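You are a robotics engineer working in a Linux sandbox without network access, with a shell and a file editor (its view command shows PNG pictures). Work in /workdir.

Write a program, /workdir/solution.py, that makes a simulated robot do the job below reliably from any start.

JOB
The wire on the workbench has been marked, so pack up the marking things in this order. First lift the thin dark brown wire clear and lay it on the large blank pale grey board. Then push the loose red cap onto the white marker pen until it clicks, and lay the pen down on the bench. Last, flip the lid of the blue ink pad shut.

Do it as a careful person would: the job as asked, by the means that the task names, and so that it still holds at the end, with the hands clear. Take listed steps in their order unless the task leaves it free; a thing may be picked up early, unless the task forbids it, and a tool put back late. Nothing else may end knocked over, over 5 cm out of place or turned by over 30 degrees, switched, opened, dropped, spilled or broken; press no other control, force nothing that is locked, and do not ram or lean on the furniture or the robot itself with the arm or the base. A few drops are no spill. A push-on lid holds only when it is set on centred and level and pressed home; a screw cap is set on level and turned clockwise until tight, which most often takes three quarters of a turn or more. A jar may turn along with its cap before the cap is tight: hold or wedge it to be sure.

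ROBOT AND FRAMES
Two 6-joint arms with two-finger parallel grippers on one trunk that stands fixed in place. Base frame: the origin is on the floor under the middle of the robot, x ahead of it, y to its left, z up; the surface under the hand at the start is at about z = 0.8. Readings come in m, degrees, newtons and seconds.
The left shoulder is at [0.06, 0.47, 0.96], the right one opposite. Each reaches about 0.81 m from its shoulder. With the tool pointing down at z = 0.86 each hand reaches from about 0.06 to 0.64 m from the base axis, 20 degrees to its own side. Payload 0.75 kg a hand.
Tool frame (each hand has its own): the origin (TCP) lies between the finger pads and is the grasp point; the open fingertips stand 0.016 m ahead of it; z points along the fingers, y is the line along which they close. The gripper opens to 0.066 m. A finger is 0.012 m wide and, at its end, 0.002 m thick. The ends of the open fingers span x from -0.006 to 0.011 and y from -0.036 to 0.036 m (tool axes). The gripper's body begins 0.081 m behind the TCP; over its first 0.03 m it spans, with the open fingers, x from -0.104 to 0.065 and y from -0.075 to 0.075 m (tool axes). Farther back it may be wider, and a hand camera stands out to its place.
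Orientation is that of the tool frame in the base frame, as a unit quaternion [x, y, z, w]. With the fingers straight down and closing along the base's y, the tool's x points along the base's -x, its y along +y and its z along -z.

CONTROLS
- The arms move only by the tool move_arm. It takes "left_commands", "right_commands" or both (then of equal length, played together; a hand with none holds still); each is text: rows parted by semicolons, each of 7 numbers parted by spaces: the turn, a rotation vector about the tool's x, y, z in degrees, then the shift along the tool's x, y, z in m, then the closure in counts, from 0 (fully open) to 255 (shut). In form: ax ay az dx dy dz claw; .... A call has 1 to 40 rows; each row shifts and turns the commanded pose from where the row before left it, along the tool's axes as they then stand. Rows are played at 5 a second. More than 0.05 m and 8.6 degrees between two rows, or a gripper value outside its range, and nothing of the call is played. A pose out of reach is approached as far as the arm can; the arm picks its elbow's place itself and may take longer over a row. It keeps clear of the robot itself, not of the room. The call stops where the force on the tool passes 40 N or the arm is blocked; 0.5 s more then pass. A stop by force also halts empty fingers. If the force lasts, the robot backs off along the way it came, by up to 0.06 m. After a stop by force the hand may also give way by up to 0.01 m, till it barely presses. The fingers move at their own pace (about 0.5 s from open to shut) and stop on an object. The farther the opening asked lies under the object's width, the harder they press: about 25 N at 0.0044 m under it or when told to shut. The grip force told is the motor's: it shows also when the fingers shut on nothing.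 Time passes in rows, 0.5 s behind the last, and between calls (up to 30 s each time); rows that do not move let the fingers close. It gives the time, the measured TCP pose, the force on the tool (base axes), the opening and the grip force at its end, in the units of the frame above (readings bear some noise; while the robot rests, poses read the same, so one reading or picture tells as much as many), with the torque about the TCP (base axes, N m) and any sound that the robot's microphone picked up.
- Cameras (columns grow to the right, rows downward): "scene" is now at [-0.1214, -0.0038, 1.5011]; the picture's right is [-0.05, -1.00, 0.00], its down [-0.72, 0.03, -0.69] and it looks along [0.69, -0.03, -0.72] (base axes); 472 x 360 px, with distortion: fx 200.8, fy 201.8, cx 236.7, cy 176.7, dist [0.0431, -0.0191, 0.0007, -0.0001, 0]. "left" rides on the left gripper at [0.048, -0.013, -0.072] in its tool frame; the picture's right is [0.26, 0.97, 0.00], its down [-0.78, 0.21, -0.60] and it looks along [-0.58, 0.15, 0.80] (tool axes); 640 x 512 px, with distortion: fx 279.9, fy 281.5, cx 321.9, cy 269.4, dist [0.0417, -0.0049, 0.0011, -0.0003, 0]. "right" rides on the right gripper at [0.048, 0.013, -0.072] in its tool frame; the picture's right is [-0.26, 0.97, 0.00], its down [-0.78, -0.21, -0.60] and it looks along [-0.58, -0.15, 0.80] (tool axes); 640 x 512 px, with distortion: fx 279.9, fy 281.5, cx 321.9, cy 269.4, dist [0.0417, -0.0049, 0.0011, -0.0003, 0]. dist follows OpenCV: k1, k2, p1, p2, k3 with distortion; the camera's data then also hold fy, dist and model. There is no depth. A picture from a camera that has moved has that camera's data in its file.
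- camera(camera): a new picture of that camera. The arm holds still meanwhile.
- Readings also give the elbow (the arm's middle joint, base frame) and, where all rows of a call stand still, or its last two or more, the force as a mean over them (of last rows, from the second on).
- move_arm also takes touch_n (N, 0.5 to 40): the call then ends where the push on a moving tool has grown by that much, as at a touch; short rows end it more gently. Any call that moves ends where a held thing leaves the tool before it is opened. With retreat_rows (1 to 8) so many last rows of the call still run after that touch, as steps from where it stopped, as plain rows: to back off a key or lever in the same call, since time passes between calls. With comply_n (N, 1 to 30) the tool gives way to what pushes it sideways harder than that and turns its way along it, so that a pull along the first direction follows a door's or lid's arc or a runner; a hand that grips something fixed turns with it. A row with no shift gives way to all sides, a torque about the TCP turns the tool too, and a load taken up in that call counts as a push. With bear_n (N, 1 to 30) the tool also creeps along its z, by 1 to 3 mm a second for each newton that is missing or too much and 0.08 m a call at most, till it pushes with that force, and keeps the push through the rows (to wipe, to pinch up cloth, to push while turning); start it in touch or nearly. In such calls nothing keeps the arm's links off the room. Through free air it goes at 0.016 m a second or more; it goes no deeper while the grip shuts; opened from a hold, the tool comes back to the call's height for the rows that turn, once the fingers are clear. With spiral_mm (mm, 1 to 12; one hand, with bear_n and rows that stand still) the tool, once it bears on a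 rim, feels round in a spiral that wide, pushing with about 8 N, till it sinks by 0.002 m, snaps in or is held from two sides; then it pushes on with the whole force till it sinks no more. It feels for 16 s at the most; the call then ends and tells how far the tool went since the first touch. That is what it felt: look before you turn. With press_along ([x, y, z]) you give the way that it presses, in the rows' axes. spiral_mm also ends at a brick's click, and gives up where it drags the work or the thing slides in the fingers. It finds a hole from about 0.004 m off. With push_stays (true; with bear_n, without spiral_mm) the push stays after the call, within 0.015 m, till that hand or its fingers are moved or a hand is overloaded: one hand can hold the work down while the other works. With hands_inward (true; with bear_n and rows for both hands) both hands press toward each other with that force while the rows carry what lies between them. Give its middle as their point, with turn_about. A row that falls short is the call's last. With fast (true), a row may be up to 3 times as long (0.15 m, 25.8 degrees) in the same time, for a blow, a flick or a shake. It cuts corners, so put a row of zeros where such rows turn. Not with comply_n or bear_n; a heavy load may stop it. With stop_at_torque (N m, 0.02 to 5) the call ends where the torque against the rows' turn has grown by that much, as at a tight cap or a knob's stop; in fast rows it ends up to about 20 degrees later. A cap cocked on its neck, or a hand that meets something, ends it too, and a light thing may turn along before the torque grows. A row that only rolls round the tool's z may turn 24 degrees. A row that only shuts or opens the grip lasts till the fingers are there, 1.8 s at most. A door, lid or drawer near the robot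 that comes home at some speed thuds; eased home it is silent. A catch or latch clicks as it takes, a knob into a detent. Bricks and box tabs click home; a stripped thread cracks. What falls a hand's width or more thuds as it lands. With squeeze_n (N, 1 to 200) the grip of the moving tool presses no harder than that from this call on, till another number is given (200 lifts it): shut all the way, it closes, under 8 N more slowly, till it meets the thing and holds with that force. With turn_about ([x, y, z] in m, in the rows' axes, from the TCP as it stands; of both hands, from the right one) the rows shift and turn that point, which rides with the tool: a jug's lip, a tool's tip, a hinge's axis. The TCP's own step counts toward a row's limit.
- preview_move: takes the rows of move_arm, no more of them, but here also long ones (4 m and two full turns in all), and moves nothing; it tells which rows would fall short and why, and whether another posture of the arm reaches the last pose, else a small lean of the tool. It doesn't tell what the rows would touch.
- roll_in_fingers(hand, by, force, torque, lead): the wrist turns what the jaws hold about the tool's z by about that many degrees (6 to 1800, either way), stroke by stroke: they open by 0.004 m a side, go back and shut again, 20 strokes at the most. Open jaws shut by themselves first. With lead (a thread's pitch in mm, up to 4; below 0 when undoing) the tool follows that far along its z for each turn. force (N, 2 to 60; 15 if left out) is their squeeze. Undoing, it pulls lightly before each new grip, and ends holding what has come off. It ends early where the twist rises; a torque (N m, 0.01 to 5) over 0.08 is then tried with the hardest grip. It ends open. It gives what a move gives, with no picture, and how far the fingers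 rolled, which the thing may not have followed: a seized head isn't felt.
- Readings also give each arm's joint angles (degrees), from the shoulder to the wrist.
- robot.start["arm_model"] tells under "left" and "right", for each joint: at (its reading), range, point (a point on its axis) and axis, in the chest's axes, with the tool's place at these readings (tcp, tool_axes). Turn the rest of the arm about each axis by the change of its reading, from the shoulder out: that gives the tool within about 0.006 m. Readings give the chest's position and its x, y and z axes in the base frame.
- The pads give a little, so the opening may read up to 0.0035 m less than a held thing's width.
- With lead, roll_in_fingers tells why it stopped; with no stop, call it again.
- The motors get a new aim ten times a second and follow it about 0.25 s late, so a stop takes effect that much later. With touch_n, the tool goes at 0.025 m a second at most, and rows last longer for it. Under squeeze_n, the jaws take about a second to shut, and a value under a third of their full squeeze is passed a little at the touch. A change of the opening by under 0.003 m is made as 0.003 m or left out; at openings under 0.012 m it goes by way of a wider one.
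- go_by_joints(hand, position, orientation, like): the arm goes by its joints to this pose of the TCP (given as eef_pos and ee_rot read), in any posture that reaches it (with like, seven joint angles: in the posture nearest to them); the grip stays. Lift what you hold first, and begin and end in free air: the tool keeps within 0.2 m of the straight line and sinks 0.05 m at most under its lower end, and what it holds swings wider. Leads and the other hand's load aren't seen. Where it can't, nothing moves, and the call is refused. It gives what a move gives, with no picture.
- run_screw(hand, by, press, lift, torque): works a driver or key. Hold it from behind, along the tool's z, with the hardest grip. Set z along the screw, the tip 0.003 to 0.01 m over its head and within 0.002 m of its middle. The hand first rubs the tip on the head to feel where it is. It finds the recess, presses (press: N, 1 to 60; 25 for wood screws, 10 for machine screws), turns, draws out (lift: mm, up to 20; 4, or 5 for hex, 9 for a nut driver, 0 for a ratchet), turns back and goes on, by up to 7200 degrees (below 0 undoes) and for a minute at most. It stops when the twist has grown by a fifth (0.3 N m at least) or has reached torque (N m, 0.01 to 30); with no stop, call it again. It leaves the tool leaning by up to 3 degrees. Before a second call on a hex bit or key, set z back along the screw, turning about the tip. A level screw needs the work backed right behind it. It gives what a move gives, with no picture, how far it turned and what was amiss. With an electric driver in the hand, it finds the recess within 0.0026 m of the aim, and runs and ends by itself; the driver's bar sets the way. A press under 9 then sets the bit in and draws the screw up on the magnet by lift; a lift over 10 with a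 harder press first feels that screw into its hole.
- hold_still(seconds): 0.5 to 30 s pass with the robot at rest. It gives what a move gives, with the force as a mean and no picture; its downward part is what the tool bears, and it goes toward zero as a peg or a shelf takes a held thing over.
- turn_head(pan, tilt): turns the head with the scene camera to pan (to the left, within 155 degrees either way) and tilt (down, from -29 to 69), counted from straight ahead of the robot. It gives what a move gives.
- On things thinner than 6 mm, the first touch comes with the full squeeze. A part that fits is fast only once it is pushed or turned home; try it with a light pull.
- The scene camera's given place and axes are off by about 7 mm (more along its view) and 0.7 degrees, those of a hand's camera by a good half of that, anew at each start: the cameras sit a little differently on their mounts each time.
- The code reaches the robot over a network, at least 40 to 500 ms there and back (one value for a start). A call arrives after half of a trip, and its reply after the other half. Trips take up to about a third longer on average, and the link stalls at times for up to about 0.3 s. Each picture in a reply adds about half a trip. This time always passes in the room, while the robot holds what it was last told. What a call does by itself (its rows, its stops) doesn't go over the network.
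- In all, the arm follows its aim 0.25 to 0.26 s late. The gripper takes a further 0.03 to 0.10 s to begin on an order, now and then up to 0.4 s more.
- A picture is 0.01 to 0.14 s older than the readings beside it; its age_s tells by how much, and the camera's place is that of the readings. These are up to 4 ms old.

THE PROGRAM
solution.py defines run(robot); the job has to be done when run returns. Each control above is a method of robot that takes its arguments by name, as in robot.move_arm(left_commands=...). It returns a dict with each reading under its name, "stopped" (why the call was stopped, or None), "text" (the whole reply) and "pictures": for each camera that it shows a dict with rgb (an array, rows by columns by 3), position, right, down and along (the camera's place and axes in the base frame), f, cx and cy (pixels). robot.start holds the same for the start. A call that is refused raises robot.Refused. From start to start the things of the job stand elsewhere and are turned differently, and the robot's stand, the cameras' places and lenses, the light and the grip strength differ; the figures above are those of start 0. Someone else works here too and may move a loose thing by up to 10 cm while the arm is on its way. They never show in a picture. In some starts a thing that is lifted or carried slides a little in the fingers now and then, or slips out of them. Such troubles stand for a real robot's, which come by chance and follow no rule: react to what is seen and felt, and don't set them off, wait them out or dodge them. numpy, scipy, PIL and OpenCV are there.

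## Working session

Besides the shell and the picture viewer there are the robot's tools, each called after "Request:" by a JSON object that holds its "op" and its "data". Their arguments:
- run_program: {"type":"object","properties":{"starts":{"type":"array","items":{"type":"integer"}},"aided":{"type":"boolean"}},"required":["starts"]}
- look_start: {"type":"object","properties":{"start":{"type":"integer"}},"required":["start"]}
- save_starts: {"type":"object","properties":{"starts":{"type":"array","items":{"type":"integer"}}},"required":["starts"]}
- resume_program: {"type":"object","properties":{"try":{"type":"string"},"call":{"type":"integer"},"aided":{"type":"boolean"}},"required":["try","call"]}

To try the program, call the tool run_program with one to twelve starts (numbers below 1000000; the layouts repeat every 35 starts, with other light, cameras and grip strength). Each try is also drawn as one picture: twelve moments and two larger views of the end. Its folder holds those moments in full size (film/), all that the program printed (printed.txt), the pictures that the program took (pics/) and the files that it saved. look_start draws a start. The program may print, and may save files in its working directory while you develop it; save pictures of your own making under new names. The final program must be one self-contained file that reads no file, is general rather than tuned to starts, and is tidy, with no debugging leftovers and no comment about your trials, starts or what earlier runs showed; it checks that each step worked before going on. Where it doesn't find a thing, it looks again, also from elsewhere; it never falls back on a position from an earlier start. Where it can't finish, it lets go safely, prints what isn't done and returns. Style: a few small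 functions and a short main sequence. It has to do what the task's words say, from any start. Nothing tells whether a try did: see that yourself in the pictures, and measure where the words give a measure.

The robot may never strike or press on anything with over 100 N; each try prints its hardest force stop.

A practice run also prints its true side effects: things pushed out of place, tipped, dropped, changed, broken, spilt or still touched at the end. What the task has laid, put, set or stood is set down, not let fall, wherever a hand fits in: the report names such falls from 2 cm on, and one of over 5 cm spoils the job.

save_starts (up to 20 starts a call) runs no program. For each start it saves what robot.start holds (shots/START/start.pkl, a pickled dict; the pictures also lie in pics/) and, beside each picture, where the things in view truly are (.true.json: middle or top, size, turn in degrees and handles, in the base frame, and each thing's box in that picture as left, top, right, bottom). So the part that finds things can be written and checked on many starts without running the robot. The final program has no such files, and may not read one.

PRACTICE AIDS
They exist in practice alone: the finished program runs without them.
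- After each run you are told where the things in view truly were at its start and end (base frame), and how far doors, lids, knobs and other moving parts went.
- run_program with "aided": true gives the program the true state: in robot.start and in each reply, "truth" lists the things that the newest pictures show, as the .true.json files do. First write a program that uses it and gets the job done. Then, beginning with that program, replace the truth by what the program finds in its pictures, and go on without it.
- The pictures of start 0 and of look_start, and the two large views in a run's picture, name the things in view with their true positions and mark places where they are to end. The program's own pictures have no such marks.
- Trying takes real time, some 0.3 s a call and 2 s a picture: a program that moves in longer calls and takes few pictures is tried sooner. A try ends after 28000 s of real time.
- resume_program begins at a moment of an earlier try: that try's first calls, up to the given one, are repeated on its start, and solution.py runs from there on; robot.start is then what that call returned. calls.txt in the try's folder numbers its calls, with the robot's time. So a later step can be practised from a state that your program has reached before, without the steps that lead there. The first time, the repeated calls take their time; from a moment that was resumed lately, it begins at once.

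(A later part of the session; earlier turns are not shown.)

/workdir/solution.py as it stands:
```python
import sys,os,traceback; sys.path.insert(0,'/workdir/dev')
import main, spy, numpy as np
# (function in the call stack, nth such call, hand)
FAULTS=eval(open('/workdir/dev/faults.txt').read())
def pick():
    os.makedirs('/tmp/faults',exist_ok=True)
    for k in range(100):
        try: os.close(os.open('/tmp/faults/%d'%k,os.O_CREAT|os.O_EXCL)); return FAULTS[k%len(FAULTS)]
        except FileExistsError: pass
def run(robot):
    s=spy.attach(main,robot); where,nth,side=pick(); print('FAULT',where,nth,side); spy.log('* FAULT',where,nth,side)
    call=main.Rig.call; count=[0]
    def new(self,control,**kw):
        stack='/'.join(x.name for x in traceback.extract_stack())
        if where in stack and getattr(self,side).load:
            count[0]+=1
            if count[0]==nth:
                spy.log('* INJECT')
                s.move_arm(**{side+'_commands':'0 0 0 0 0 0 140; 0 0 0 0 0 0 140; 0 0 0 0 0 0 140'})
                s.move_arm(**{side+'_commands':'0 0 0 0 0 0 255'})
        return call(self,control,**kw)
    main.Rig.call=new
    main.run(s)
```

```bash
cd /workdir; cat src/c_find.py src/d_hand.py
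```

```text
# ---------------------------------------------------------------- finding the things

def disc(diameter):
    return cv2.getStructuringElement(cv2.MORPH_ELLIPSE, (int(diameter / CELL) | 1,) * 2)


def bar_mean(image, degrees, length, width, aside=0.0):
    """Mean of a plan over a bar round each cell."""
    cells = int(np.hypot(length, width + 2 * abs(aside)) / CELL / 2) + 1
    offsets = (np.moveaxis(np.mgrid[-cells:cells + 1, -cells:cells + 1], 0, -1)) * CELL
    inside = ((abs(offsets @ heading(degrees)[:2]) <= length / 2)
              & (abs(offsets @ heading(degrees + 90)[:2] - aside) <= width / 2))
    return cv2.filter2D(np.float32(image), -1, np.float32(inside / inside.sum()), borderType=cv2.BORDER_CONSTANT)


def best_bar(score, degrees):
    """Score, place and heading of the best cell, given a function from heading to a plan of scores."""
    peaks = [(scores.max(), scores.argmax(), d) for d in degrees for scores in [score(d)]]
    value, cell, d = max(peaks)
    return value, GRID.reshape(-1, 3)[cell], d


def find_board(view):
    tone = view.plan(BENCH)
    blue = blueness(tone)
    vote = np.clip(blue - 0.05, -0.05, 0.1) * (tone.mean(-1) > -0.65) * (blue < 0.38)
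    rim = np.maximum(vote, 0)
    value, place, degrees = best_bar(
        lambda d: bar_mean(vote + rim, d, *2 * BOARD_HALF) - 1.4 * bar_mean(rim, d, *2 * BOARD_HALF + 0.055),
        range(0, 180, 4))
    return Pose(place + (BENCH + 0.003) * UP, turn(UP, degrees)) if value > 0.012 else None


def thin_lines(view):
    """Plans of how much darker than their light ground the thin lines are, and of where bench or board is bare."""
    tone = view.plan(BENCH + WIRE_RADIUS)
    light = tone.mean(-1)
    ground = cv2.morphologyEx(light, cv2.MORPH_CLOSE, disc(0.022))
    clutter = np.uint8((ground < -0.85) | (is_blue(tone) > 0.9) | (abs(GRID[..., 1]) > 0.53))
    clutter = cv2.dilate(cv2.morphologyEx(clutter, cv2.MORPH_OPEN, disc(0.01)), disc(0.018))
    return (ground - light) * (clutter == 0), (light > -0.4) & (abs(blueness(tone) - 0.1) < 0.27)


def spread(points):
    """The points' standard deviations along their main axes, and the first of those axes."""
    _, sizes, axes = np.linalg.svd(points - points.mean(0), full_matrices=False)
    return sizes / np.sqrt(len(points)), axes[0]


def thinned(points):
    """One point for each few millimetres."""
    _, cell = np.unique(np.round(points / 0.006), axis=0, return_inverse=True)
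    return np.array([points[cell.ravel() == k].mean(0) for k in range(cell.max() + 1)])


def pieces(ridge, least):
    """The connected lines that are at least that dark, each as a mask."""
    crests = (ridge > least) & (ridge > 0.7 * cv2.dilate(ridge, disc(0.014)))
    labels, count = ndimage.label(cv2.dilate(np.uint8(crests), disc(0.01)), np.ones((3, 3)))
    return [crests & (labels == k) for k in np.nonzero(np.bincount(labels[crests]) > 15)[0]]


def margin(board, points):
    """How far each point keeps inside the board's edges."""
    return np.min(BOARD_HALF - abs(board.inverse()(points)[:, :2]), axis=1)


def find_wire(view, board=None):
    """Points along the longest, darkest thin line that is bent, has bare ground beside it and touches the given board."""
    ridge, bare = thin_lines(view)
    options = [(0.035, None)]
    for least in 0.08, 0.14, 0.25, 0.4:
        for cells in pieces(ridge, least):
            darkness = np.median(ridge[cells])
            points = thinned(GRID[cells & (ridge > 0.45 * darkness)] + (BENCH + WIRE_RADIUS) * UP)
            span, away = norm(np.ptp(points, axis=0)), cv2.distanceTransform(np.uint8(~cells), cv2.DIST_L2, 3) * CELL
            thin = 0.11 < span < WIRE_LENGTH and len(points) < 600 * span and least > 0.25 * min(darkness, 1)
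            if thin and (board is None or margin(board, points).max() > 0.03):
                alone = ramp(bare[(away > 0.008) & (away < 0.02)].mean(), 0.6, 0.85)
                options.append((span * min(darkness, 0.5) ** 0.5 * ramp(spread(points)[0][1], 0.005, 0.013) * alone, points))
                dbg('wire?', least, points.mean(0), span, darkness, len(points), alone, options[-1][0])
    return max(options, key=first)[1]


def track_wire(view, wire):
    """The wire's points moved a little, onto the parts of it that the view shows, and any new parts."""
    ridge, _ = thin_lines(view)
    lines = cv2.GaussianBlur(np.float32(ramp(ridge, 0.25, 0.6)), (0, 0), 0.003 / CELL)
    shifts = box(*[np.arange(-0.04, 0.041, CELL)] * 2, [0])[:, None]
    options = []
    for degrees in range(-12, 13, 3):
        places = (wire - wire.mean(0)) @ turn(UP, degrees).T + wire.mean(0) + shifts
        scores = view.sample(lines, (places - GRID[0, 0])[..., 1::-1] / CELL).mean(1)
        options.append((scores.max(), places[scores.argmax()]))
    score, moved = max(options, key=first)
    dbg('track', score, moved.mean(0) - wire.mean(0))
    if score < 0.2:
        return None
    for cells in pieces(ridge, 0.5):
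        points = thinned(GRID[cells] + (BENCH + WIRE_RADIUS) * UP)
        gaps = norm(points[:, None] - moved).min(1)
        if np.sum(gaps < 0.004) > 5:
            moved = np.vstack([moved, points[gaps > 0.012]])
    return moved


def find_pen(view, thing, toward):
    """The lying pen. Unless the view shows its tip well, it is taken to point roughly toward that way."""
    tone = view.plan(BENCH + PEN_RADIUS)
    light = tone.mean(-1) > -0.8
    blue = np.clip(blueness(tone), 0, 0.15)
    white = blue * light * (blueness(tone) < 0.36) * (abs(GRID[..., 1]) < 0.5)
    busy = np.where(light, blue, 0.15)
    value, place, degrees = best_bar(
        lambda d: bar_mean(white, d, 0.09, 0.013) - np.maximum(*(bar_mean(busy, d, 0.09, 0.008, a) for a in (-0.02, 0.02))),
        range(0, 180, 6))
    if value < 0.035:
        return None
    axis = heading(degrees) * np.copysign(1, heading(degrees) @ toward)
    ends = [Pose(place + (BENCH + PEN_RADIUS) * UP, swing(UP, way)) for way in (axis, -axis)]
    if not is_close(view, ends[0]):
        return ends[0].moved(0.012 * axis)
    (score, pen), (other_score, other) = (
        best_fit(view, thing, [end.moved(s * end.z) for s in (-0.005, 0.015, 0.035)], slack=(0.015, 4.0)) for end in ends)
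    dbg('find_pen', score, other_score)
    if max(score, other_score) < 0.5:
        return None
    return other if other_score > score + 0.1 else pen


def blob(view, colour, z, least, most):
    """The largest patch of that colour over the bench with an area (square metres) in that range."""
    seam = int(0.006 * view.lens[0, 0] / max(view.pose.p[2] - BENCH, 0.2)) | 1
    mask = cv2.morphologyEx(np.uint8(colour(view.tone) > 0.5), cv2.MORPH_CLOSE, np.ones((seam + 2,) * 2))
    _, labels, stats, middles = cv2.connectedComponentsWithStats(mask)
    spots = view.at_height(middles, z)
    areas = stats[:, 4] * (view.pose.inverse()(spots)[:, 2] / view.lens[0, 0]) ** 2
    good = (areas > least) & (areas < most) & (abs(spots[:, 0] - 0.53) < 0.33) & (abs(spots[:, 1]) < 0.52)
    good[0] = False
    return ndimage.binary_fill_holes(labels == np.argmax(areas * good)) if good.any() else None


def centroid(mask):
    return np.argwhere(mask).mean(0)[::-1]


def match(view, mask, thing, pose):
    """Slide the thing level till its silhouette lies on the mask. Gives the overlap and the pose."""
    middle = view.at_height(centroid(mask), pose.p[2])
    unseen = view.gripper & ~mask
    pose = Pose(middle, pose.R)
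    for _ in range(3):
        shape = (view.silhouette(thing, pose) > 0) & ~unseen
        if not shape.any():
            return 0.0, pose
        overlap = (shape & mask).sum() / (shape | mask).sum()
        pose = pose.moved(middle - view.at_height(centroid(shape), pose.p[2]))
    return overlap, pose


def best_fit(view, thing, guesses, slack):
    """Score and pose for the guess that fits best, by its outline and by the colours of its parts."""
    def tried(guess):
        motion, (share,) = fit([(view, thing, guess)], guess, slack)
        pose = motion * guess
        tones = view.tone_at(pose([part.mean(0) for part, _ in thing]))
        return share + 0.1 * sum(colour(tone) for (_, colour), tone in zip(thing, tones)), pose

    return max(map(tried, guesses), key=first)


def is_close(view, pose):
    return norm(view.pose.p - pose.p) < 0.35


def find_cap(view):
    """The cap, standing or lying. Its mouth is taken to face away unless it is seen."""
    mask = blob(view, is_red, BENCH + 0.015, 1.5e-4, 2.5e-3)
    if mask is None:
        return None
    standing = match(view, mask, CAP, Pose((BENCH + CAP_HALF) * UP, np.eye(3)))[1]
    if not is_close(view, standing):
        return standing
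    toward = bearing(view.pose.p - standing.p)
    lying = max((match(view, mask, CAP, Pose((BENCH + CAP_RADIUS) * UP, swing(UP, heading(toward + d))))
                 for d in range(-90, 90, 12)), key=first)[1]
    score, cap = best_fit(view, CAP, [standing, lying], slack=(0.02, 4.0))
    if not stands(cap) and is_black(view.tone_at(cap([CAP_HALF * UP]))[0]) > 0.5:
        cap = Pose(cap.p, swing(UP, -cap.z))
    dbg('find_cap', score, cap, '@marker cap')
    return cap if score > 0.4 else None


def stands(cap):
    return abs(cap.z[2]) > 0.7


Pad = namedtuple("Pad", "pose lid")


def find_pad(view, before, lids=None):
    """The ink pad, and which of these angles its lid stands at if it may have moved. In doubt it faces as before."""
    mask = blob(view, is_blue, BENCH + 0.02, 1.5e-3, 0.025)
    if mask is None:
        return None
    felt = is_felt(view.tone[mask]).mean()

    def tried(degrees, lid):
        overlap, pose = match(view, mask, ink_pad(lid), Pose(BENCH * UP, turn(UP, degrees)))
        turned = before is not None and angle(before.pose.R[:, 0], pose.R[:, 0]) > 35
        return overlap - 0.08 * turned - felt * (lid == 0), Pad(pose, lid)

    lids = lids or [before.lid if before else LID_OPEN]
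    _, pad = max((tried(degrees, lid) for degrees in range(0, 360, 10) for lid in lids), key=first)
    score, pad = max((tried(bearing(pad.pose.R[:, 0]) + d, pad.lid) for d in range(-6, 7, 2)), key=first)
    dbg('find_pad', score, felt, pad.pose, bearing(pad.pose.R[:, 0]), pad.lid, '@ink pad', '@ink pad lid')
    return pad if score > 0.5 else None


def pad_points(pad):
    """Points all over the ink pad and its lid."""
    base = box(np.linspace(-0.055, 0.055, 8), np.linspace(-0.036, 0.036, 5), [PAD_TOP])
    lid = box(np.linspace(-0.056, 0.056, 10), np.linspace(-LID_WIDTH, 0, 5), [0.006])
    return pad.pose(np.vstack([base, lid_pose(pad.lid)(lid)]))


# ---------------------------------------------------------------- the arms

HIGH, EMPTY = 0.96, 0.0012


def joints(side, pose):
    """The arm's joint angles for a tool pose, and how far its wrist is from the shoulder."""
    wrist = pose.p - WRIST * pose.z - SHOULDER[side]
    reach, yaw = norm(wrist), bearing(wrist)
    across = heading(yaw + 90)
    bend = np.arccos(min((UPPER_ARM ** 2 + reach ** 2 - FOREARM ** 2) / (2 * UPPER_ARM * reach), 1))
    upper = np.cos(bend) * unit(wrist) + np.sin(bend) * np.cross(unit(wrist), across)
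    forearm = unit(wrist - UPPER_ARM * upper)
    hinge = unit(np.cross(forearm, pose.z))
    shoulder = twist(UP, upper, across) - 11.3
    sign = 1 if side == "right" else -1
    return [sign * yaw, shoulder, 0.0, twist(UP, forearm, across) - shoulder, sign * twist(across, hinge, forearm),
            angle(forearm, pose.z), sign * twist(hinge, pose.R[:, 1], pose.z)], reach


def strain(side, pose):
    """How near the arm comes to its limits: 0 at ease, about 1 at a limit."""
    (_, shoulder, _, _, roll, pitch, spin), reach = joints(side, pose)
    over = [(reach - 0.56) / 0.035, (0.24 - reach) / 0.06, (shoulder - 58) / 10, (abs(roll) - 90) / 40,
            (35 - pitch) / 20, (pitch - 112) / 12, (abs(spin) - 155) / 17]
    return np.sum(np.maximum(over, 0) ** 2)


def hull(opening):
    """The gripper as boxes in the tool frame: their least and greatest corners."""
    half = opening / 2
    return np.array([[(-0.006, -half - 0.01, -0.004), (0.012, half + 0.01, FINGERTIP)],
                     [(-0.012, -half - 0.028, -0.04), (0.02, half + 0.028, -0.004)],
                     [(-0.025, -half - 0.045, -0.081), (0.03, half + 0.045, -0.04)],
                     [(-0.104, -0.04, -0.14), (0.07, 0.04, -0.075)],
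                     [(-0.035, -0.075, -0.14), (0.04, 0.075, -0.081)]])


def skin(opening):
    return np.vstack([box(*np.linspace(low, high, 3).T) for low, high in hull(opening)])


def clearance(pose, opening, points):
    """How far the points stay from the gripper in that pose."""
    local = pose.inverse()(points)[:, None]
    low, high = hull(opening).transpose(1, 0, 2)
    beyond = np.maximum(low - local, local - high)
    return np.min(norm(np.maximum(beyond, 0)) + np.minimum(beyond.max(-1), 0), initial=1.0)


class Hand:
    """One arm with its gripper and its camera."""

    def __init__(self, rig, side):
        self.rig, self.side, self.claw = rig, side, 0
        self.mount, self.sureness = None, 0.3
        self.load, self.held = None, IDENTITY

    @property
    def pose(self):
        state = self.rig.state
        return Pose(np.array(state[self.side + "_eef_pos"]), Rotation.from_quat(state[self.side + "_ee_rot"]).as_matrix())

    @property
    def opening(self):
        return self.rig.state[self.side + "_opening"]

    def play(self, steps, **options):
        """Play rows, each a turn and a shift in the tool's axes. Tells whether all of them ran."""
        for start in range(0, len(steps), 40):
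            rows = [" ".join(f"{x:.5f}" for x in step) + f" {self.claw}" for step in steps[start:start + 40]]
            if self.rig.call("move_arm", **{self.side + "_commands": "; ".join(rows)}, **options)["stopped"]:
                return False
        return True

    def follow(self, way, pace=0.025, **options):
        """Go in straight lines through these poses, by at most pace metres a row."""
        here, steps = self.pose, []
        for there in way:
            spin = Rotation.from_matrix(here.R.T @ there.R).as_rotvec()
            count = int(max(norm(there.p - here.p) / pace, np.degrees(norm(spin)) / 7)) + 1
            for left in range(count, 0, -1):
                shift = here.inverse()(there.p) / left
                steps.append(np.r_[np.degrees(spin) / count, shift])
                here = here * Pose(shift, Rotation.from_rotvec(spin / count).as_matrix())
        return self.play(steps, **options)

    def go(self, pose, pace=0.025, tries=1, within=0.0015):
        """Go to the pose; further tries make up for what the soft joints leave undone."""
        for _ in range(tries):
            if not self.follow([pose], pace):
                return False
            if norm(self.pose.p - pose.p) < within:
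                break
        return True

    def rise(self, z):
        """Draw the hand back and up, at least to that height."""
        if self.pose.p[2] < z - 0.01:
            self.go(self.pose.moved((z - self.pose.p[2]) * (UP - self.pose.z * [0.7, 0.7, 0])))

    def travel(self, pose):
        """Go to a pose that may lie far off, high over the things on the bench."""
        if norm(pose.p - self.pose.p) > 0.05 or norm(pose.R - self.pose.R).max() > 0.35:
            self.rise(HIGH)
            over = pose.moved(max(HIGH - pose.p[2], 0) * UP)
            try:
                self.rig.call("go_by_joints", hand=self.side, position=over.p.tolist(),
                              orientation=Rotation.from_matrix(over.R).as_quat().tolist(),
                              like=[float(a) for a in joints(self.side, over)[0]])
            except self.rig.robot.Refused:
                self.go(over)
        if norm(pose.p - self.pose.p) > 0.015 or norm(pose.R - self.pose.R).max() > 0.08:
            self.go(pose)

    def press(self, direction, force, rows=6):
        """Creep along the direction till the tool pushes with that force."""
        return self.play(np.zeros((rows, 6)), bear_n=force, press_along=(self.pose.R.T @ direction).tolist())

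    def grip(self, opening):
        self.claw = int(round(255 * (1 - np.clip(opening / JAWS, 0, 1))))
        self.play(np.zeros((1, 6)))

    def take(self, name):
        self.grip(0)
        if self.opening < EMPTY:
            raise Slipped(name)
        self.load = name

    def let_go(self, opening):
        self.load = None
        self.grip(opening)

    def look(self):
        """A view from the hand. The open fingertips in it tell how the camera sits on its mount."""
        view = View(self.rig.picture(self.side))
        self.mount = self.mount or self.pose.inverse() * view.pose
        view.pose = self.pose * self.mount
        if self.opening > JAWS - 0.001 and self.sureness < 0.5:
            motion, (share,) = fit([(view, TIPS, self.pose)], self.pose, (0.004, 0.4), (24, 20, 12, 6, 3, 2))
            dbg('mount', self.side, share, self.pose.inverse() * motion * self.pose)
            if share > self.sureness:
                view.pose = motion.inverse() * view.pose
                self.mount, self.sureness = self.pose.inverse() * view.pose, share
        return view


class Rig:
    """The robot, with its latest readings."""

    def __init__(self, robot):
        self.robot, self.state, self.heard = robot, dict(robot.start), ""
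        self.left, self.right = Hand(self, "left"), Hand(self, "right")
        self.pad, self.pen_place, self.skew, self.capped = None, None, IDENTITY, False

    @property
    def obstacles(self):
        return pad_points(self.pad) if self.pad else np.zeros((0, 3))

    def call(self, control, **arguments):
        reply = getattr(self.robot, control)(**arguments)
        self.state.update(reply)
        self.heard += "".join(line for line in reply["text"].splitlines() if "heard" in line)
        for hand in self.left, self.right:
            if hand.load and hand.opening < EMPTY:
                lost, hand.load = hand.load, None
                raise Slipped(lost)
        return reply

    def picture(self, camera):
        return self.call("camera", camera=camera)["pictures"][camera]
```

```bash
cd /workdir; cat src/e_take.py src/f_wire.py
```

```text
# ---------------------------------------------------------------- looking for things and taking them

PARK = {"left": Pose(np.array([0.28, 0.5, 1.02]), attitude(0)), "right": Pose(np.array([0.28, -0.5, 1.02]), attitude(0))}
FAR, NEAR = 0.12, 0.04
TO_PAD = Pose(np.array([0.002, 0.0, 0.002]), np.eye(3))


def cramp(gap, least):
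    return np.maximum(1 - gap / least, 0) ** 2


def hardship(side, pose, opening, obstacles):
    """The cost of a tool pose: strain, and nearness of the gripper to the bench and the obstacles."""
    body = pose(skin(opening)[54:])[:, 2].min() - BENCH
    return strain(side, pose) + cramp(body, 0.02) + cramp(clearance(pose, opening, obstacles), 0.015)


def easiest(hand, point, head, opening, lean=0, play=12):
    """Cost and pose of the easiest grasp at the point, with the tool facing about that way and leaning about so."""
    options, obstacles = [], hand.rig.obstacles
    for skew, tilt, _ in box(range(-45, 46, 15), range(-35, 55, 5), [0]):
        if abs(skew) < 1.5 * play:
            pose = Pose(point, attitude(head + skew, tilt)) * TO_PAD.inverse()
            cost = hardship(hand.side, pose, opening, obstacles)
            options.append((cost + ((tilt - lean) / 50) ** 2 + (skew / play) ** 2, pose))
    return min(options, key=first)


def above(pose, height):
    return pose.moved(pose.z * height / pose.z[2])


def park(hand):
    hand.travel(PARK[hand.side])


def calibrate(hand):
    """Hold the open fingers over bare bench till the camera has seen them well."""
    side = np.sign(SHOULDER[hand.side][1])
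    for x, y in (0.33, 0.2), (0.36, 0.1), (0.3, 0.3):
        if hand.sureness < 0.5:
            hand.travel(Pose(np.array([x, side * y, 0.97]), attitude(-side * 25)))
            hand.look()


def overview(rig):
    for hand in rig.left, rig.right:
        if not hand.load:
            park(hand)
    view = View(rig.picture("scene"))
    rig.pad = find_pad(view, rig.pad) or rig.pad
    return view


def look_round(hand, spot):
    """What spot finds in a view from the hand at one of several places."""
    for x, y in (0.3, 0.0), (0.3, 0.2), (0.3, -0.2), (0.25, 0.35), (0.25, -0.35):
        pose = Pose(np.array([x, y, 1.0]), attitude(0))
        if strain(hand.side, pose) < 3:
            hand.travel(pose)
            found = spot(hand.look())
            if found is not None:
                return found
    return None


def search(hand, spot, name, head_first=True):
    """What spot finds in a view from the head or from the hand."""
    looks = [lambda: spot(overview(hand.rig)), lambda: look_round(hand, spot)]
    for look in looks if head_first else looks[::-1]:
        found = look()
        if found is not None:
            return found
    raise Failed(f"the {name} is not to be seen within reach")


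def home_in(hand, spot, name):
    """Bring the open hand just over the grasp that spot finds, looking again on the way."""
    def in_reach(view):
        found = spot(view)
        return found if found is not None and strain(hand.side, found) < 8 else None

    hand.grip(JAWS)
    grasp, height, misses = search(hand, in_reach, name), FAR, 0
    for _ in range(12):
        if height == FAR:
            hand.travel(above(grasp, FAR).moved(0.025 * grasp.R[:, 0]))
        else:
            hand.go(above(grasp, NEAR), tries=2, within=0.004)
        seen = in_reach(hand.look())
        dbg('home_in', name, height, grasp, seen)
        if seen is None:
            if height == FAR:
                grasp, misses = search(hand, in_reach, name, head_first=misses % 2 == 0), misses + 1
            height = FAR
            continue
        off = norm(seen.p - grasp.p) + 0.001 * angle(seen.R[:, 1], grasp.R[:, 1])
        if height == NEAR and off < 0.025:
            return seen
        grasp, height = seen, NEAR if off < 0.06 else FAR
    raise Failed(f"the hand doesn't get to the {name}")


def touch_down(hand, forces=(2, 4)):
    """Lower the tool till it sinks no more under each of these forces, then take the load off."""
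    for force in forces:
        for _ in range(6):
            before = hand.pose.p[2]
            if not hand.press(-UP, force) or before - hand.pose.p[2] < 0.002:
                break
    hand.go(hand.pose.moved(0.002 * UP))


def pick_up(hand, grasp, opening, name):
    """Come down on a low thing till the fingertips rest on the bench, and grip it."""
    hand.grip(opening)
    hand.go(above(grasp, 0.008), pace=0.012, tries=2)
    touch_down(hand)
    hand.take(name)


def put_down(hand, place):
    """Carry what the hand holds to where the tool is to stand, set it on the bench and draw back."""
    hand.travel(place.moved(0.1 * UP))
    hand.go(place.moved(0.015 * UP), pace=0.012, tries=2, within=0.004)
    touch_down(hand)
    hand.let_go(0.024)
    hand.grip(0.04)
    hand.go(hand.pose.moved(0.09 * UP), pace=0.012)
    hand.grip(JAWS)


# ---------------------------------------------------------------- the wire

def pinch(hand, wire):
    """The best grasp across the wire: near its middle, where it is straight, and below the hand once that is near."""
    options, is_near = [], hand.pose.p[2] < BENCH + 0.08
    for point in wire[np.unique(np.round(wire / 0.012), axis=0, return_index=True)[1]]:
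        piece = wire[norm(wire - point) < 0.02]
        if len(piece) > 4:
            sizes, along = spread(piece)
            point = wire[norm(wire - point) < 0.007].mean(0)
            outward = bearing(along * (along @ (point - SHOULDER[hand.side])))
            cost, pose = easiest(hand, point * [1, 1, 0] + (BENCH + FINGERTIP) * UP, outward, 0.035, play=5)
            cost += (norm(point - wire.mean(0)) / 0.04) ** 2 + (sizes[1] / 0.006) ** 2
            options.append((cost + is_near * (norm(hand.pose.inverse()(point)[:2]) / 0.02) ** 2, pose))
    return min(options, key=first)[1]


def take_wire(hand):
    """Take the wire and lift it clear.

    Gives the tool's pose and the wire's points as it was taken, and how far from there it seemed to be from afar.
    """
    def spot(view):
        nonlocal wire, from_afar
        if wire is None:
            wire = from_afar = find_wire(view)
        else:
            wire = track_wire(view, wire)
        dbg('wire', None if wire is None else wire.mean(0), '@brown wire')
        return None if wire is None else pinch(hand, wire)

    wire = from_afar = None
    pick_up(hand, home_in(hand, spot, "wire"), 0.035, "wire")
    taken, pad = hand.pose, hand.rig.obstacles * [1, 1, 0]
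    gap = np.min(norm(pad[:, None] - wire * [1, 1, 0]), initial=1.0)
    away = unit(wire.mean(0) * [1, 1, 0] - pad.mean(0)) * (0.05 - gap) if gap < 0.04 else np.zeros(3)
    hand.follow([taken.moved(0.015 * UP), taken.moved(0.02 * UP + away), taken.moved(0.13 * UP + away)], pace=0.012)
    return taken, wire, (from_afar - wire[:len(from_afar)]).mean(0)


def plan_laying(hand, taken, wire, board):
    """The tool's pose that has the wire in the middle of the board, even if it has rolled over in the fingers."""
    wire = np.vstack([wire, taken(taken.inverse()(wire) * [1, -1, 1])])
    middle = np.r_[cv2.minEnclosingCircle(np.float32(1000 * wire[:, :2]))[0], 1000 * BENCH] / 1000
    head, lean = bearing(taken.R[:, 1]) - 90, twist(taken.z, -UP, taken.R[:, 1])
    options = []
    for degrees in range(-90, 91, 10):
        move = Pose(board.p, turn(UP, degrees)) * IDENTITY.moved(-middle)
        cost, pose = easiest(hand, move(taken(TO_PAD.p)), head + degrees, 0.035, lean, play=5)
        options.append((cost + 3 * cramp(margin(board, move(wire)).min(), 0.06) + (degrees / 150) ** 2, pose))
    dbg('laying', head, lean, *min(options, key=first))
    return min(options, key=first)[1]


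def wire_margin(view):
    """How far the wire keeps inside the board's edges, if the view shows both."""
    board = find_board(view)
    wire = find_wire(view, board) if board else None
    dbg('laid', None if wire is None else margin(board, wire).min(), '@brown wire')
    return None if wire is None else margin(board, wire).min()


def move_wire(rig):
    """Lay the wire on the board. Tells whether it lies there."""
    hand = rig.left
    board = search(hand, find_board, "board")
    taken, wire, error = take_wire(hand)
    for _ in range(3):
        place = plan_laying(hand, taken, wire, board.moved(-0.7 * error.clip(-0.025, 0.025)))
        hand.go(place.moved(0.12 * UP))
        before, board = board, find_board(View(rig.picture("scene"))) or board
        dbg('board', before, board, '@blank backing board')
        if norm(board.p - before.p) < 0.02:
            break
    hand.go(place.moved(0.012 * UP), pace=0.012, tries=2, within=0.005)
    touch_down(hand)
    hand.let_go(0.012)
    hand.grip(0.035)
    hand.go(hand.pose.moved(0.06 * UP), pace=0.012)
    return search(hand, wire_margin, "wire") > 0.008
```

```bash
cd /workdir; cat src/g_cap.py
```

```text
# ---------------------------------------------------------------- the cap and the pen

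WAITING = {"left": Pose(np.array([0.42, 0.12, 0.89]), attitude(-45, 15)),
           "right": Pose(np.array([0.33, -0.28, 0.96]), attitude(180))}
CLEARING = np.array([0.36, -0.03, BENCH])
WIDE, NARROW = 0.036, 0.009


def rolled(pose):
    """The pose at all its turns round its own z."""
    return [pose * Pose(np.zeros(3), turn(UP, degrees)) for degrees in range(0, 360, 15)]


def plan_setting_up(hand, held):
    """The tool's pose that stands the cap on its mouth or, if it can't, lays it so that it can be taken slantwise."""
    options = []
    for place in CLEARING + box([0], [0, 0.05, 0.1], [0]):
        inward = bearing(SHOULDER[hand.side] - place)
        rests = [(2, Pose(place + CAP_RADIUS * UP, swing(UP, heading(inward + d)))) for d in (-55, 55)]
        for detour, rest in [(0, Pose(place + CAP_HALF * UP, np.eye(3)))] + rests:
            for tool in (pose * held.inverse() for pose in rolled(rest)):
                cost = hardship(hand.side, tool, 0.04, hand.rig.obstacles) + 20 * tool.R[2, 1] ** 2
                options.append((cost + detour + 5 * place[1], tool))
    dbg('set_up', held, *min(options, key=first), np.round(joints(hand.side, min(options, key=first)[1])[0]))
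    return min(options, key=first)[1]


def take_cap(hand):
    """Take the standing cap near its closed end and note how it lies in the fingers."""
    def spot(view):
        nonlocal cap
        cap = find_cap(view)
        if cap is None:
            return None
        if stands(cap):
            return easiest(hand, cap(0.006 * UP), bearing(cap.p - SHOULDER[hand.side]), 0.04, lean=15, play=200)[1]
        return easiest(hand, cap(0.013 * UP) * [1, 1, 0] + (BENCH + FINGERTIP) * UP, bearing(-cap.z), 0.04, lean=60)[1]

    cap = None
    for _ in range(5):
        grasp = home_in(hand, spot, "cap")
        if stands(cap):
            hand.go(grasp, pace=0.012, tries=4, within=0.001)
            hand.take("cap")
            hand.held = hand.pose.inverse() * cap
            hand.go(hand.pose.moved(0.06 * UP))
            return
        pick_up(hand, grasp, 0.04, "cap")
        middle = hand.pose(TO_PAD.p) * [1, 1, 0] + (BENCH + CAP_RADIUS) * UP - 0.013 * cap.z
        put_down(hand, plan_setting_up(hand, hand.pose.inverse() * Pose(middle, cap.R)))
    raise Failed("the cap doesn't stay standing")


def take_pen(hand, thing):
    """Take the pen by its middle, nib ahead, and note how it lies in the fingers."""
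    def spot(view):
        nonlocal pen
        pen = find_pen(view, thing, pen.z if pen else heading(180))
        if pen is None:
            return None
        dbg('pen', pen, '@marker pen')
        return easiest(hand, pen.p * [1, 1, 0] + (BENCH + FINGERTIP) * UP, bearing(pen.z), 0.04)[1]

    pen = None
    pick_up(hand, home_in(hand, spot, "pen"), 0.04, "pen")
    hand.held = Pose(np.array([0.003, 0, 0.007]), hand.pose.R.T @ pen.R)
    hand.rig.pen_place = hand.rig.pen_place or pen
    hand.go(hand.pose.moved(0.06 * UP))


def feel(hand, thing):
    """Look how the held thing lies in the fingers now; it may have slid or swung."""
    view = hand.look()
    held = Pose(hand.held.p * [1, 0, 1], swing(hand.held.z, hand.held.z * [1, 0, 1]) @ hand.held.R)
    score, pose = best_fit(view, thing, [hand.pose * held], slack=(0.005, 5.0))
    if score < 0.75:
        guesses = [held.moved(slide * held.z + [x, 0, z]) for slide in (-0.016, -0.008, 0, 0.008, 0.016)
                   for x, z in ((0, 0), (0.005, 0), (-0.005, 0), (0, 0.005), (0, -0.005))]
        guesses += [Pose(np.zeros(3), turn([0, 1, 0], degrees)) * held for degrees in (-45, -30, -15, 15, 30, 45)]
        score, pose = best_fit(view, thing, [hand.pose * guess for guess in guesses], slack=(0.005, 5.0))
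    dbg('feel', hand.side, score, hand.held, hand.pose.inverse() * pose)
    hand.held = hand.pose.inverse() * pose


def follow_slide(hand, thing, view):
    """Note a small slide of the held thing, in a view that may be too poor to find it afresh."""
    steps = np.arange(-0.012, 0.0121, 0.0005)
    pose, shifts = hand.pose * hand.held, box(steps, [0], steps) @ hand.pose.R.T
    score = evidence(view, thing, pose, shifts, 2) - 0.25 * np.tanh(norm(shifts) / 0.003)
    pose = pose.moved(shifts[score.argmax()])
    motion, _ = fit([(view, thing, pose)], hand.pose, ([0.001, 0.0003, 0.001], [0.3, 1.0, 0.3]), (3, 2, 2))
    dbg('slide', hand.side, score.max(), (1000 * hand.pose.R.T @ shifts[score.argmax()]).round(1), hand.pose.inverse() * motion * pose)
    hand.held = hand.pose.inverse() * motion * pose


def guess_skew(views, cap, pen, skew, span):
    """The skew, within span of the given one, at which most edges in the two views suit pen and cap."""
    for half, count, reach, doubt in (span, 27 if span == WIDE else 13, 3, 0.2), (0.003, 9, 2, 0.0):
        shifts = box(*[np.linspace(-half, half, count)] * 3)
        score = (evidence(views[0], HELD_PEN, skew * pen, shifts, reach)
                 + evidence(views[1], CAP, skew.inverse() * cap, -shifts @ skew.R, reach))
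        skew = skew.moved(shifts[np.argmax(score - doubt * (norm(shifts) / half) ** 2)])
    return skew


def sight(rig, span):
    """Learn the skew between the arms' readings from how each hand's camera sees what the other hand holds.

    span is how far off the skew may be. Tells whether the things were seen.
    """
    def fitted(skew):
        views[1].pose = skew * right.pose * right.mount
        motion, shares = fit([(views[0], HELD_PEN, skew * pen), (views[1], CAP, cap)], skew * pen.moved(PEN_NIB * pen.z),
                             (span / 3, 3.0), (10, 10, 8) * (span == WIDE) + (6, 4, 3, 3, 2, 2))
        dbg('fitted', np.round(shares, 2))
        return sum(shares), motion * skew

    left, right = rig.left, rig.right
    views = [left.look(), right.look()]
    if gauge(rig)[2] > 0.016:
        follow_slide(left, CAP, views[0])
        follow_slide(right, PEN, views[1])
    cap, pen = left.pose * left.held, right.pose * right.held
    views[0].hidden, views[1].hidden = views[0].silhouette(CAP, cap), views[1].silhouette(PEN, pen)
    share, skew = max(map(fitted, [rig.skew, guess_skew(views, cap, pen, rig.skew, span)]), key=first)
    dbg('expect', gauge_text(rig))
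    if share > 0.55:
        rig.skew = skew
    dbg('sight', share, gauge_text(rig), keep_views(rig, views, skew))
    return share > 0.55


def plan_meeting(rig):
    """Easy, low poses of the right and the left tool at which the cap sits on the pen."""
    def costs(hand, seat):
        for tool in (pose * hand.held.inverse() for pose in rolled(seat)):
            if strain(hand.side, tool) < 1:
                yield hardship(hand.side, tool, 0.018, obstacles) + joints(hand.side, tool)[1], tool

    options, obstacles = [], rig.obstacles
    for place in box([0.38, 0.43], [-0.03, 0.03], [0.93, 0.97]):
        for axis in [turn(heading(d), tilt) @ UP for d in range(120, 241, 30) for tilt in (10, 30)]:
            pen = Pose(place, swing(UP, axis))
            rights = sorted(costs(rig.right, pen), key=first)[:2]
            lefts = list(costs(rig.left, pen * SEATED)) if rights else []
            options += [(a + b + 0.5 * (right.R[:, 1] @ left.R[:, 1]) ** 2 + place @ [-1, 0, 2], right, left)
                        for a, right in rights for b, left in lefts]
    for cost, right, left in sorted(options, key=first):
        if min(clearance(right, 0.018, left(skin(0.018))), clearance(left, 0.018, right(skin(0.018)))) > 0.01:
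            dbg('meeting', cost, right, left, np.round(joints('right', right)[0]), np.round(joints('left', left)[0]))
            return right, left
    raise Failed("the hands can't bring cap and pen together")


def gauge(rig):
    """By the readings: the pen, the way from the cap's mouth to the pen's axis, and the gap from nib to mouth."""
    pen = rig.skew * rig.right.pose * rig.right.held
    mouth = pen.inverse()((rig.left.pose * rig.left.held)(-CAP_HALF * UP))
    return pen, -pen.R[:, :2] @ mouth[:2], mouth[2] - PEN_NIB


def swung(hand, shift):
    """The tool's pose when its wrist alone moves the held thing sideways by that much."""
    wrist, thing = hand.pose(-WRIST * UP), (hand.pose * hand.held)(-CAP_HALF * UP)
    R = swing(thing - wrist, thing + shift - wrist)
    return Pose(wrist + R @ (hand.pose.p - wrist), R @ hand.pose.R)


def steer(rig, goal):
    """Close the gap to that goal. The shoulder has much play, so the wrist alone keeps the cap in line."""
    for _ in range(8):
        pen, aside, gap = gauge(rig)
        dbg('steer', gauge_text(rig))
        if norm(aside) < 0.0008 and gap < goal + 0.002:
            break
        ahead = np.clip(gap - goal - 0.001, 0, 0.007) * (norm(aside) < 0.003 or gap > 0.012)
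        rig.left.go(swung(rig.left, 0.7 * aside).moved(-ahead * pen.z))


def line_up(rig):
    """Bring the cap's mouth right over the nib, by sight. Tells whether it is there."""
    hand, span = rig.left, WIDE
    for _ in range(12):
        if not sight(rig, span):
            return False
        (pen, aside, gap), cap = gauge(rig), hand.pose * hand.held
        span = WIDE if norm(aside) > 0.008 or gap > 0.04 else NARROW
        if norm(aside) > 0.005 or angle(cap.z, pen.z) > 4 or gap > 0.035:
            goal = Pose(pen((PEN_NIB + CAP_HALF) * UP), swing(cap.z, pen.z) @ cap.R) * hand.held.inverse()
            hand.follow([hand.pose.moved(max(0.035 - gap, 0) * pen.z),
                         goal.moved(0.05 * pen.z), goal.moved(0.024 * pen.z)], pace=0.012)
        elif gap > 0.012 or gap > 0.002 and norm(aside) > 0.0025:
            steer(rig, 0.008)
        elif gap > 0.002 or norm(aside) > 0.002:
            steer(rig, -0.003)
        else:
            return True
    return False


def slide_on(rig):
    """Slide the cap on from the nib. Tells whether it has passed the rim of the pen's neck."""
    steer(rig, -0.004)
    for _ in range(4):
        pen, aside, gap = gauge(rig)
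        dbg('slide_on', gauge_text(rig))
        if gap < -0.012:
            return True
        rig.left.go(swung(rig.left, 0.7 * aside).moved(-0.005 * pen.z), pace=0.003)
    return gauge(rig)[2] < -0.012


def push_home(rig):
    """Push the cap along the pen, harder and harder. Tells whether it has clicked."""
    for force in 8, 12, 16, 20:
        rig.left.press(-gauge(rig)[0].z, force, 8)
        dbg('push', force, round(1000 * gauge(rig)[2], 1), rig.heard)
        if "snap" in rig.heard or "click" in rig.heard:
            return True
    return False


def bring_together(rig):
    """Take cap and pen, as far as they aren't in hand, and hold the cap before the nib."""
    left, right = rig.left, rig.right
    for hand in left, right:
        if hand.load:
            hand.travel(WAITING[hand.side])
    if not left.load:
        take_cap(left)
        left.go(Pose(WAITING["left"].p, left.pose.R))
    if not right.load:
        take_pen(right, PEN)
    feel(left, CAP)
    feel(right, PEN)
    pen_tool, cap_tool = plan_meeting(rig)
    axis, rig.skew = (pen_tool * right.held).z, IDENTITY
    left.rise(HIGH + 0.02)
    right.travel(pen_tool.moved(0.03 * UP))
    right.go(pen_tool)
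    left.travel(cap_tool.moved(0.1 * axis))
    left.go(cap_tool.moved(0.065 * axis))


def cap_pen(rig):
    """Push the cap onto the pen. Tells whether it has clicked."""
    bring_together(rig)
    rig.heard = ""
    for _ in range(5):
        lined_up = line_up(rig)
        clicked = lined_up and slide_on(rig) and push_home(rig)
        if clicked:
            rig.left.let_go(0.045)
        rig.left.go(rig.left.pose.moved(0.06 * gauge(rig)[0].z), pace=0.008)
        if clicked or not lined_up:
            break
    return clicked


def resting_place(rig):
    """Where the capped pen is to lie: about where it lay, clear of the bench's edge and the ink pad."""
    start = rig.pen_place
    line = box([0], [0], np.linspace(-0.06, 0.074, 12))

    def cost(pen):
        gap = np.min(norm((pen(line)[:, None] - rig.obstacles)[..., :2]), initial=1.0)
        return 4 * cramp(gap, 0.05) + ((pen.p[0] - start.p[0] - 0.03) / 0.03) ** 2 + ((pen.p[1] - start.p[1]) / 0.03) ** 2

    shifts = box(np.arange(-0.01, 0.03, 0.005), np.arange(-0.025, 0.03, 0.005), [0])
    return min((start.moved(shift) for shift in shifts[norm(shifts) < 0.027]), key=cost)


def lay_pen(rig):
    """Lay the capped pen down. Tells whether it lies where it should, with the cap still on."""
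    def spot(view):
        return find_pen(view, CAPPED_PEN, pen.z)

    hand = rig.right
    if not hand.load:
        take_pen(hand, CAPPED_PEN)
    overview(rig)
    feel(hand, CAPPED_PEN)
    pen = resting_place(rig)
    axes = attitude(bearing(pen.z))
    axes = swing(axes @ hand.held.z, pen.z * [1, 1, 0]) @ axes
    place = Pose(pen.p * [1, 1, 0] + (BENCH + PEN_RADIUS) * UP - axes @ hand.held.p, axes)
    put_down(hand, place)
    view = hand.look()
    lying = spot(view)
    if lying and is_close(view, lying):
        rig.capped = is_red(view.tone_at(lying(box([0], [0], [0.042, 0.05, 0.066])))).max() > 0.5
    else:
        lying = search(hand, spot, "pen")
    dbg('laid pen', pen, lying, rig.capped, '@marker pen')
    return rig.capped and norm((lying.p - pen.p)[:2]) < 0.035


def pack_pen(rig):
    """Cap the pen and lay it down. Tells whether both are done."""
    rig.capped = rig.capped or cap_pen(rig)
    return rig.capped and lay_pen(rig)
```

```bash
cd /workdir; cat src/h_lid.py; cat dev/build.py dev/extra.txt dev/t_end.py dev/t_end2.py dev/summ.py
```

```text
# ---------------------------------------------------------------- the ink pad

LID_ANGLES = (0, 30, 70, LID_OPEN, 135)
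# The way of the fingertips, behind and above the hinge. It climbs, since the lid's edge clings to the fingers and must rise.
STROKE = [(0.08, 0.1), (0.08, 0.031), (0.055, 0.038), (0.04, 0.044), (0.025, 0.051), (0.01, 0.056),
          (-0.005, 0.058), (-0.022, 0.051), (-0.036, 0.038), (-0.045, 0.022)]


def plan_stroke(hand, pad):
    """The tool's poses that push the lid over with the upright flank of the shut fingers."""
    tips = pad.pose(HINGE + np.array([(0, behind, up) for behind, up in STROKE]))
    across = heading(bearing(pad.pose.p - SHOULDER[hand.side]) + 90)
    options = []
    for skew in 0, -12, 12, -24, 24, 180, 168, 192:
        for lean in range(0, 45, 3):
            axes = turn(across, -lean) @ attitude(bearing(-pad.pose.R[:, 1]) + skew)
            way = [Pose(tip - FINGERTIP * axes[:, 2], axes) for tip in tips]
            cost = sum(strain(hand.side, way[k]) for k in (1, 3, -1)) + (lean / 20) ** 2
            options.append((cost + (np.sin(np.radians(skew)) / 0.5) ** 2 + 0.5 * (skew > 90), way))
    dbg('stroke', min(options, key=first)[0], min(options, key=first)[1][1], np.round(joints(hand.side, min(options, key=first)[1][1])[0]))
    return min(options, key=first)[1]


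def shut_lid(rig):
    """Push the lid over and down. Tells whether it is shut."""
    def spot(view):
        pad = find_pad(view, rig.pad, lids)
        rig.pad = pad or rig.pad
        return pad and Pose(pad.pose([0, 0.015, 0.1]), plan_stroke(hand, pad)[0].R)

    hand, lids = rig.right, None
    home_in(hand, spot, "ink pad")
    way, lids = plan_stroke(hand, rig.pad), LID_ANGLES
    hand.grip(0)
    hand.go(way[0], tries=2, within=0.004)
    hand.follow(way[1:3], pace=0.012)
    dbg('tip', rig.pad.pose.inverse()(hand.pose(FINGERTIP * UP)) - HINGE)
    for pose in way[3:]:
        hand.go(pose, pace=0.007)
        dbg('tip', rig.pad.pose.inverse()(hand.pose(FINGERTIP * UP)) - HINGE)
    touch_down(hand, (3, 5, 8))
    height = hand.pose(FINGERTIP * UP)[2] - BENCH
    hand.go(hand.pose.moved(0.09 * UP), pace=0.015)
    hand.grip(JAWS)
    hand.go(hand.pose.moved(0.06 * UP))
    if spot(hand.look()) is None:
        search(hand, spot, "ink pad")
    dbg('lid height', height)
    return rig.pad.lid == 0 and abs(height - PAD_TOP) < 0.008


# ---------------------------------------------------------------- the job

STEPS = [(move_wire, "laying the wire on the board"), (pack_pen, "capping the pen and laying it down"),
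         (shut_lid, "shutting the ink pad")]


def attempt(step, rig):
    """Do the step, and again if it didn't work or something slipped."""
    for _ in range(6):
        try:
            if step(rig):
                return
        except (Slipped, ValueError, rig.robot.Refused) as trouble:
            print(f"Trying again: {trouble}.")
    raise Failed("it didn't work in six tries")


def withdraw(hand):
    """Set down whatever the hand still holds, and draw it back."""
    if hand.load:
        place = CLEARING + [0, 0.2 * SHOULDER[hand.side][1], FINGERTIP + CAP_HALF]
        put_down(hand, Pose(place, attitude(bearing(place - SHOULDER[hand.side]))))
    park(hand)


def run(robot):
    rig, todo = Rig(robot), list(STEPS)
    rig.call("turn_head", pan=0, tilt=48)
    for hand in rig.right, rig.left:
        calibrate(hand)
        park(hand)
    try:
        while todo:
            attempt(todo[0][0], rig)
            todo.pop(0)
    except Failed as reason:
        print(f"Stopped: {reason}. Not done: " + "; ".join(text for _, text in todo) + ".")
    for hand in rig.left, rig.right:
        with suppress(Slipped, robot.Refused):
            withdraw(hand)
import glob,sys,re
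src=''.join(open(f).read() for f in sorted(glob.glob('/workdir/src/*.py')))
open('/workdir/dev/main.py','w').write(src+open('/workdir/dev/extra.txt').read())
clean=''.join(l for l in src.splitlines(True) if not l.strip().startswith('dbg('))
open('/workdir/dev/final.py','w').write(clean)


def dbg(*a): pass
def gauge_text(rig): return '%s gap %.1f tilt %.1f'%((1000*rig.left.pose.R.T@gauge(rig)[1]).round(1),1000*gauge(rig)[2],angle(gauge(rig)[0].z,(rig.left.pose*rig.left.held).z))
def keep_views(rig,views,skew):
    views[1].pose=skew*rig.right.pose*rig.right.mount; rig.views=views; return ''
from t_r2 import *
for r in sorted(glob.glob('../runs/02[125]_*')):
    fs=sorted(glob.glob(r+'/*.pkl')); out=[]
    k=[i for i,f in enumerate(fs) if 'move_wire' in f][-1]
    out.append(wire_margin(View(load(fs[k+1])['pic'])))
    for f in [f for f in fs if 'right_lay_pen' in f]:
        rig=mk(f); rig.feed(f); v=rig.right.look(); p=find_pen(v,CAPPED_PEN,heading(180))
        out.append(p and (is_close(v,p),redness(v.tone_at(p(box([0],[0],[.042,.05,.066])))).round(2)))
    print(r[8:],out)
from t_r2 import *
ims=[]
for r in sys.argv[1:]:
  for f in sorted(glob.glob('../runs/'+r+'/*right_lay_pen.pkl')):
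    M.dbg=lambda *a: print(*a)
    rig=mk(f); rig.feed(f); v=rig.right.look(); p=find_pen(v,CAPPED_PEN,heading(180)); print(p.p,p.z)
    ims.append(crop(v,np.array([320,256.]),640,640,[CAPPED_PEN],[p])[64:-64])
sheet(ims,2)
import sys,re,glob
for r in sorted(sum([glob.glob('/workdir/runs/'+a+'*') for a in sys.argv[1:]],[]),key=lambda r:(r.split('_')[0],int(r.split('start')[1].split('_')[0]))):
    L=open(r+'/log.txt').read().splitlines(); n=lambda k: sum(k in l for l in L)
    val=lambda k,i=2: [l.split()[i] for l in L if k in l]
    print(r.split('/')[-1],'homes w%d c%d p%d l%d'%tuple(n('* home_in '+k) for k in ('wire','cap','pen','ink')),'margin',*val('* laid 0')+val('* laid -'),
      'sights',n('* sight'),'slide',n('* slide_on'),'push',*[l.split()[2]+'/'+l.split()[3][:5] for l in L if '* push' in l],'layp',n('* laid pen'),'lid',*val('* lid height',3),
      *(['setups',n('* set_up')] if n('* set_up') else []),*[l for l in L if '* FAULT' in l])
    k=0
    for i,l in enumerate(L):
        if 'STOP' in l or 'REFUSED' in l or ('>>' in l and 'snap' not in l and 'stops so far' not in l and not ('thud' in l and 'press' in L[i-1])):
            k+=1
            if k<4: print('     ',(re.sub(r'\s+',' ',L[i-1])[:50]+' ' if '>>' in l else '')+re.sub(r'\s+',' ',l)[:130])
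    P=[l for l in open(r+'/printed.txt').read().splitlines() if l.strip() and 'FAULT' not in l]
    if P: print('      printed:',str(P[-3:])[:200])
```

```bash
cd /workdir; cat dev/full.py dev/t_r2.py dev/spy.py | cut -c1-220; ls runs | tail -30
```

```text
import sys; sys.path.insert(0,'/workdir/dev')
import main, spy
def run(robot):
    main.run(spy.attach(main,robot))
from replay import *
import pickle
def mk(f):
    rig=FakeRig(); d=pickle.load(open(f,'rb')); d=d.get('rig',d); P=Pose
    rig.skew=P(*d['skew'])
    for h in rig.left,rig.right:
        e=d[h.side]; h.mount=P(*e['mount']); h.held=P(*e['held']); h.sureness=1
    return rig
if __name__=='__main__':
  rig=mk(sys.argv[2]); ims=[]
  for f in sorted(glob.glob(f'../runs/{sys.argv[1]}/*.pkl')):
    rig.feed(f)
    if '_right_' in f:
        b=gs(rig); out=sight(rig,0.006); print(f[-22:],'%.2f'%out[0],np.round(out[1],2),b,'->',gs(rig)); ims+=pair(rig,f.split('/')[-1][:3])
  sheet(ims[:8],4)
import pickle,sys,time,traceback,numpy as np
np.set_printoptions(precision=4,suppress=True,linewidth=220)
def log(*a):
    with open('log.txt','a') as f: print(*a,file=f)
class Spy:
    def __init__(s,robot):
        s.robot=robot; s.start=robot.start; s.Refused=robot.Refused; s.state=dict(robot.start); s.n=0; s.k=0; s.truth={}
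        for t in robot.start.get('truth',[]): s.truth[t['name']]=t
    def __getattr__(s,name):
        def f(**kw):
            fr=[x.name for x in traceback.extract_stack()[:-1] if x.filename.endswith(('main.py','solution.py')) and x.name not in('call','play','run','picture','follow')]
            try: r=getattr(s.robot,name)(**kw)
            except s.Refused as e: log('   REFUSED',name,'/'.join(fr),str(e)[:200]); raise
            s.state.update(r); s.k+=1
            for t in r.get('truth') or []: s.truth[t['name']]=t
            if name=='camera':
                s.n+=1; tag=['run']+[x for x in fr if x not in('look','<lambda>','<listcomp>','<genexpr>')]; tag=tag[-1]
                pickle.dump({'rig':rigstate(s),'call':s.k,'pic':r['pictures'][kw['camera']],'state':{k:v for k,v in s.state.items() if k not in('pictures','text','arm_model')},'truth':r.get('truth')},open(f"{s.n:03d}_{kw
                log('#%d PIC %d %s'%(s.k,s.n,kw['camera']),'/'.join(fr))
            else:
                out=''
                for sd in ('left','right'):
                    if kw.get('hand')==sd or sd+'_commands' in kw or name=='hold_still':
                        out+=' %s %s F%s o%.4f g%.0f'%(sd[0].upper(),np.array(s.state[sd+'_eef_pos']),np.array(s.state[sd+'_ft_force']).round(0),s.state[sd+'_opening'],s.state[sd+'_grip_force'])
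                log('#%d t%.1f %s'%(s.k,s.state['t'],'/'.join(fr[-3:])),out,'STOP '+str(r['stopped']) if r['stopped'] else '')
            for l in r['text'].split('\n'):
                if l.strip() and not l.startswith(('t:','left_','right_','chest','head','left joints','right joints','taken')): log('      >>',l[:200])
            return r
        return f
def attach(main,robot):
    s=Spy(robot)
    def dbg(*a):
        out=[]
        for x in a:
            if isinstance(x,main.Pose): out.append('[p%s z%s]'%(x.p,x.z.round(3)))
            elif isinstance(x,str) and x.startswith('@'): out.append(str({k:v for k,v in s.truth.get(x[1:],{}).items() if k in('centre','yaw','tilt','now')}))
            elif isinstance(x,(float,np.floating)): out.append('%.4f'%x)
            else: out.append(x)
        log('    *',*out)
    main.dbg=dbg
    return s
    
_attach=attach
def attach(main,robot):
    s=_attach(main,robot); init=main.Rig.__init__
    def new(self,r): init(self,r); s.rig=self
    main.Rig.__init__=new
    return s
def rigstate(s):
    r=s.__dict__.get('rig')
    return r and {'skew':tuple(r.skew),'pad':r.pad and (tuple(r.pad.pose),r.pad.lid),'place':r.pen_place and tuple(r.pen_place),**{h.side:dict(mount=h.mount and tuple(h.mount),held=tuple(h.held),load=h.load,claw=h.claw) 
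016_start51
016_start60
016_start63
017_start72
017_start74
018_start51
019_start51
020_start51
021_start45
021_start51
021_start76
021_start77
022_start105
022_start106
022_start108
022_start110
022_start113
022_start114
022_start116
022_start117
023_start105
024_start105
025_start123
025_start124
025_start125
025_start126
025_start127
025_start128
025_start141
025_start152
```

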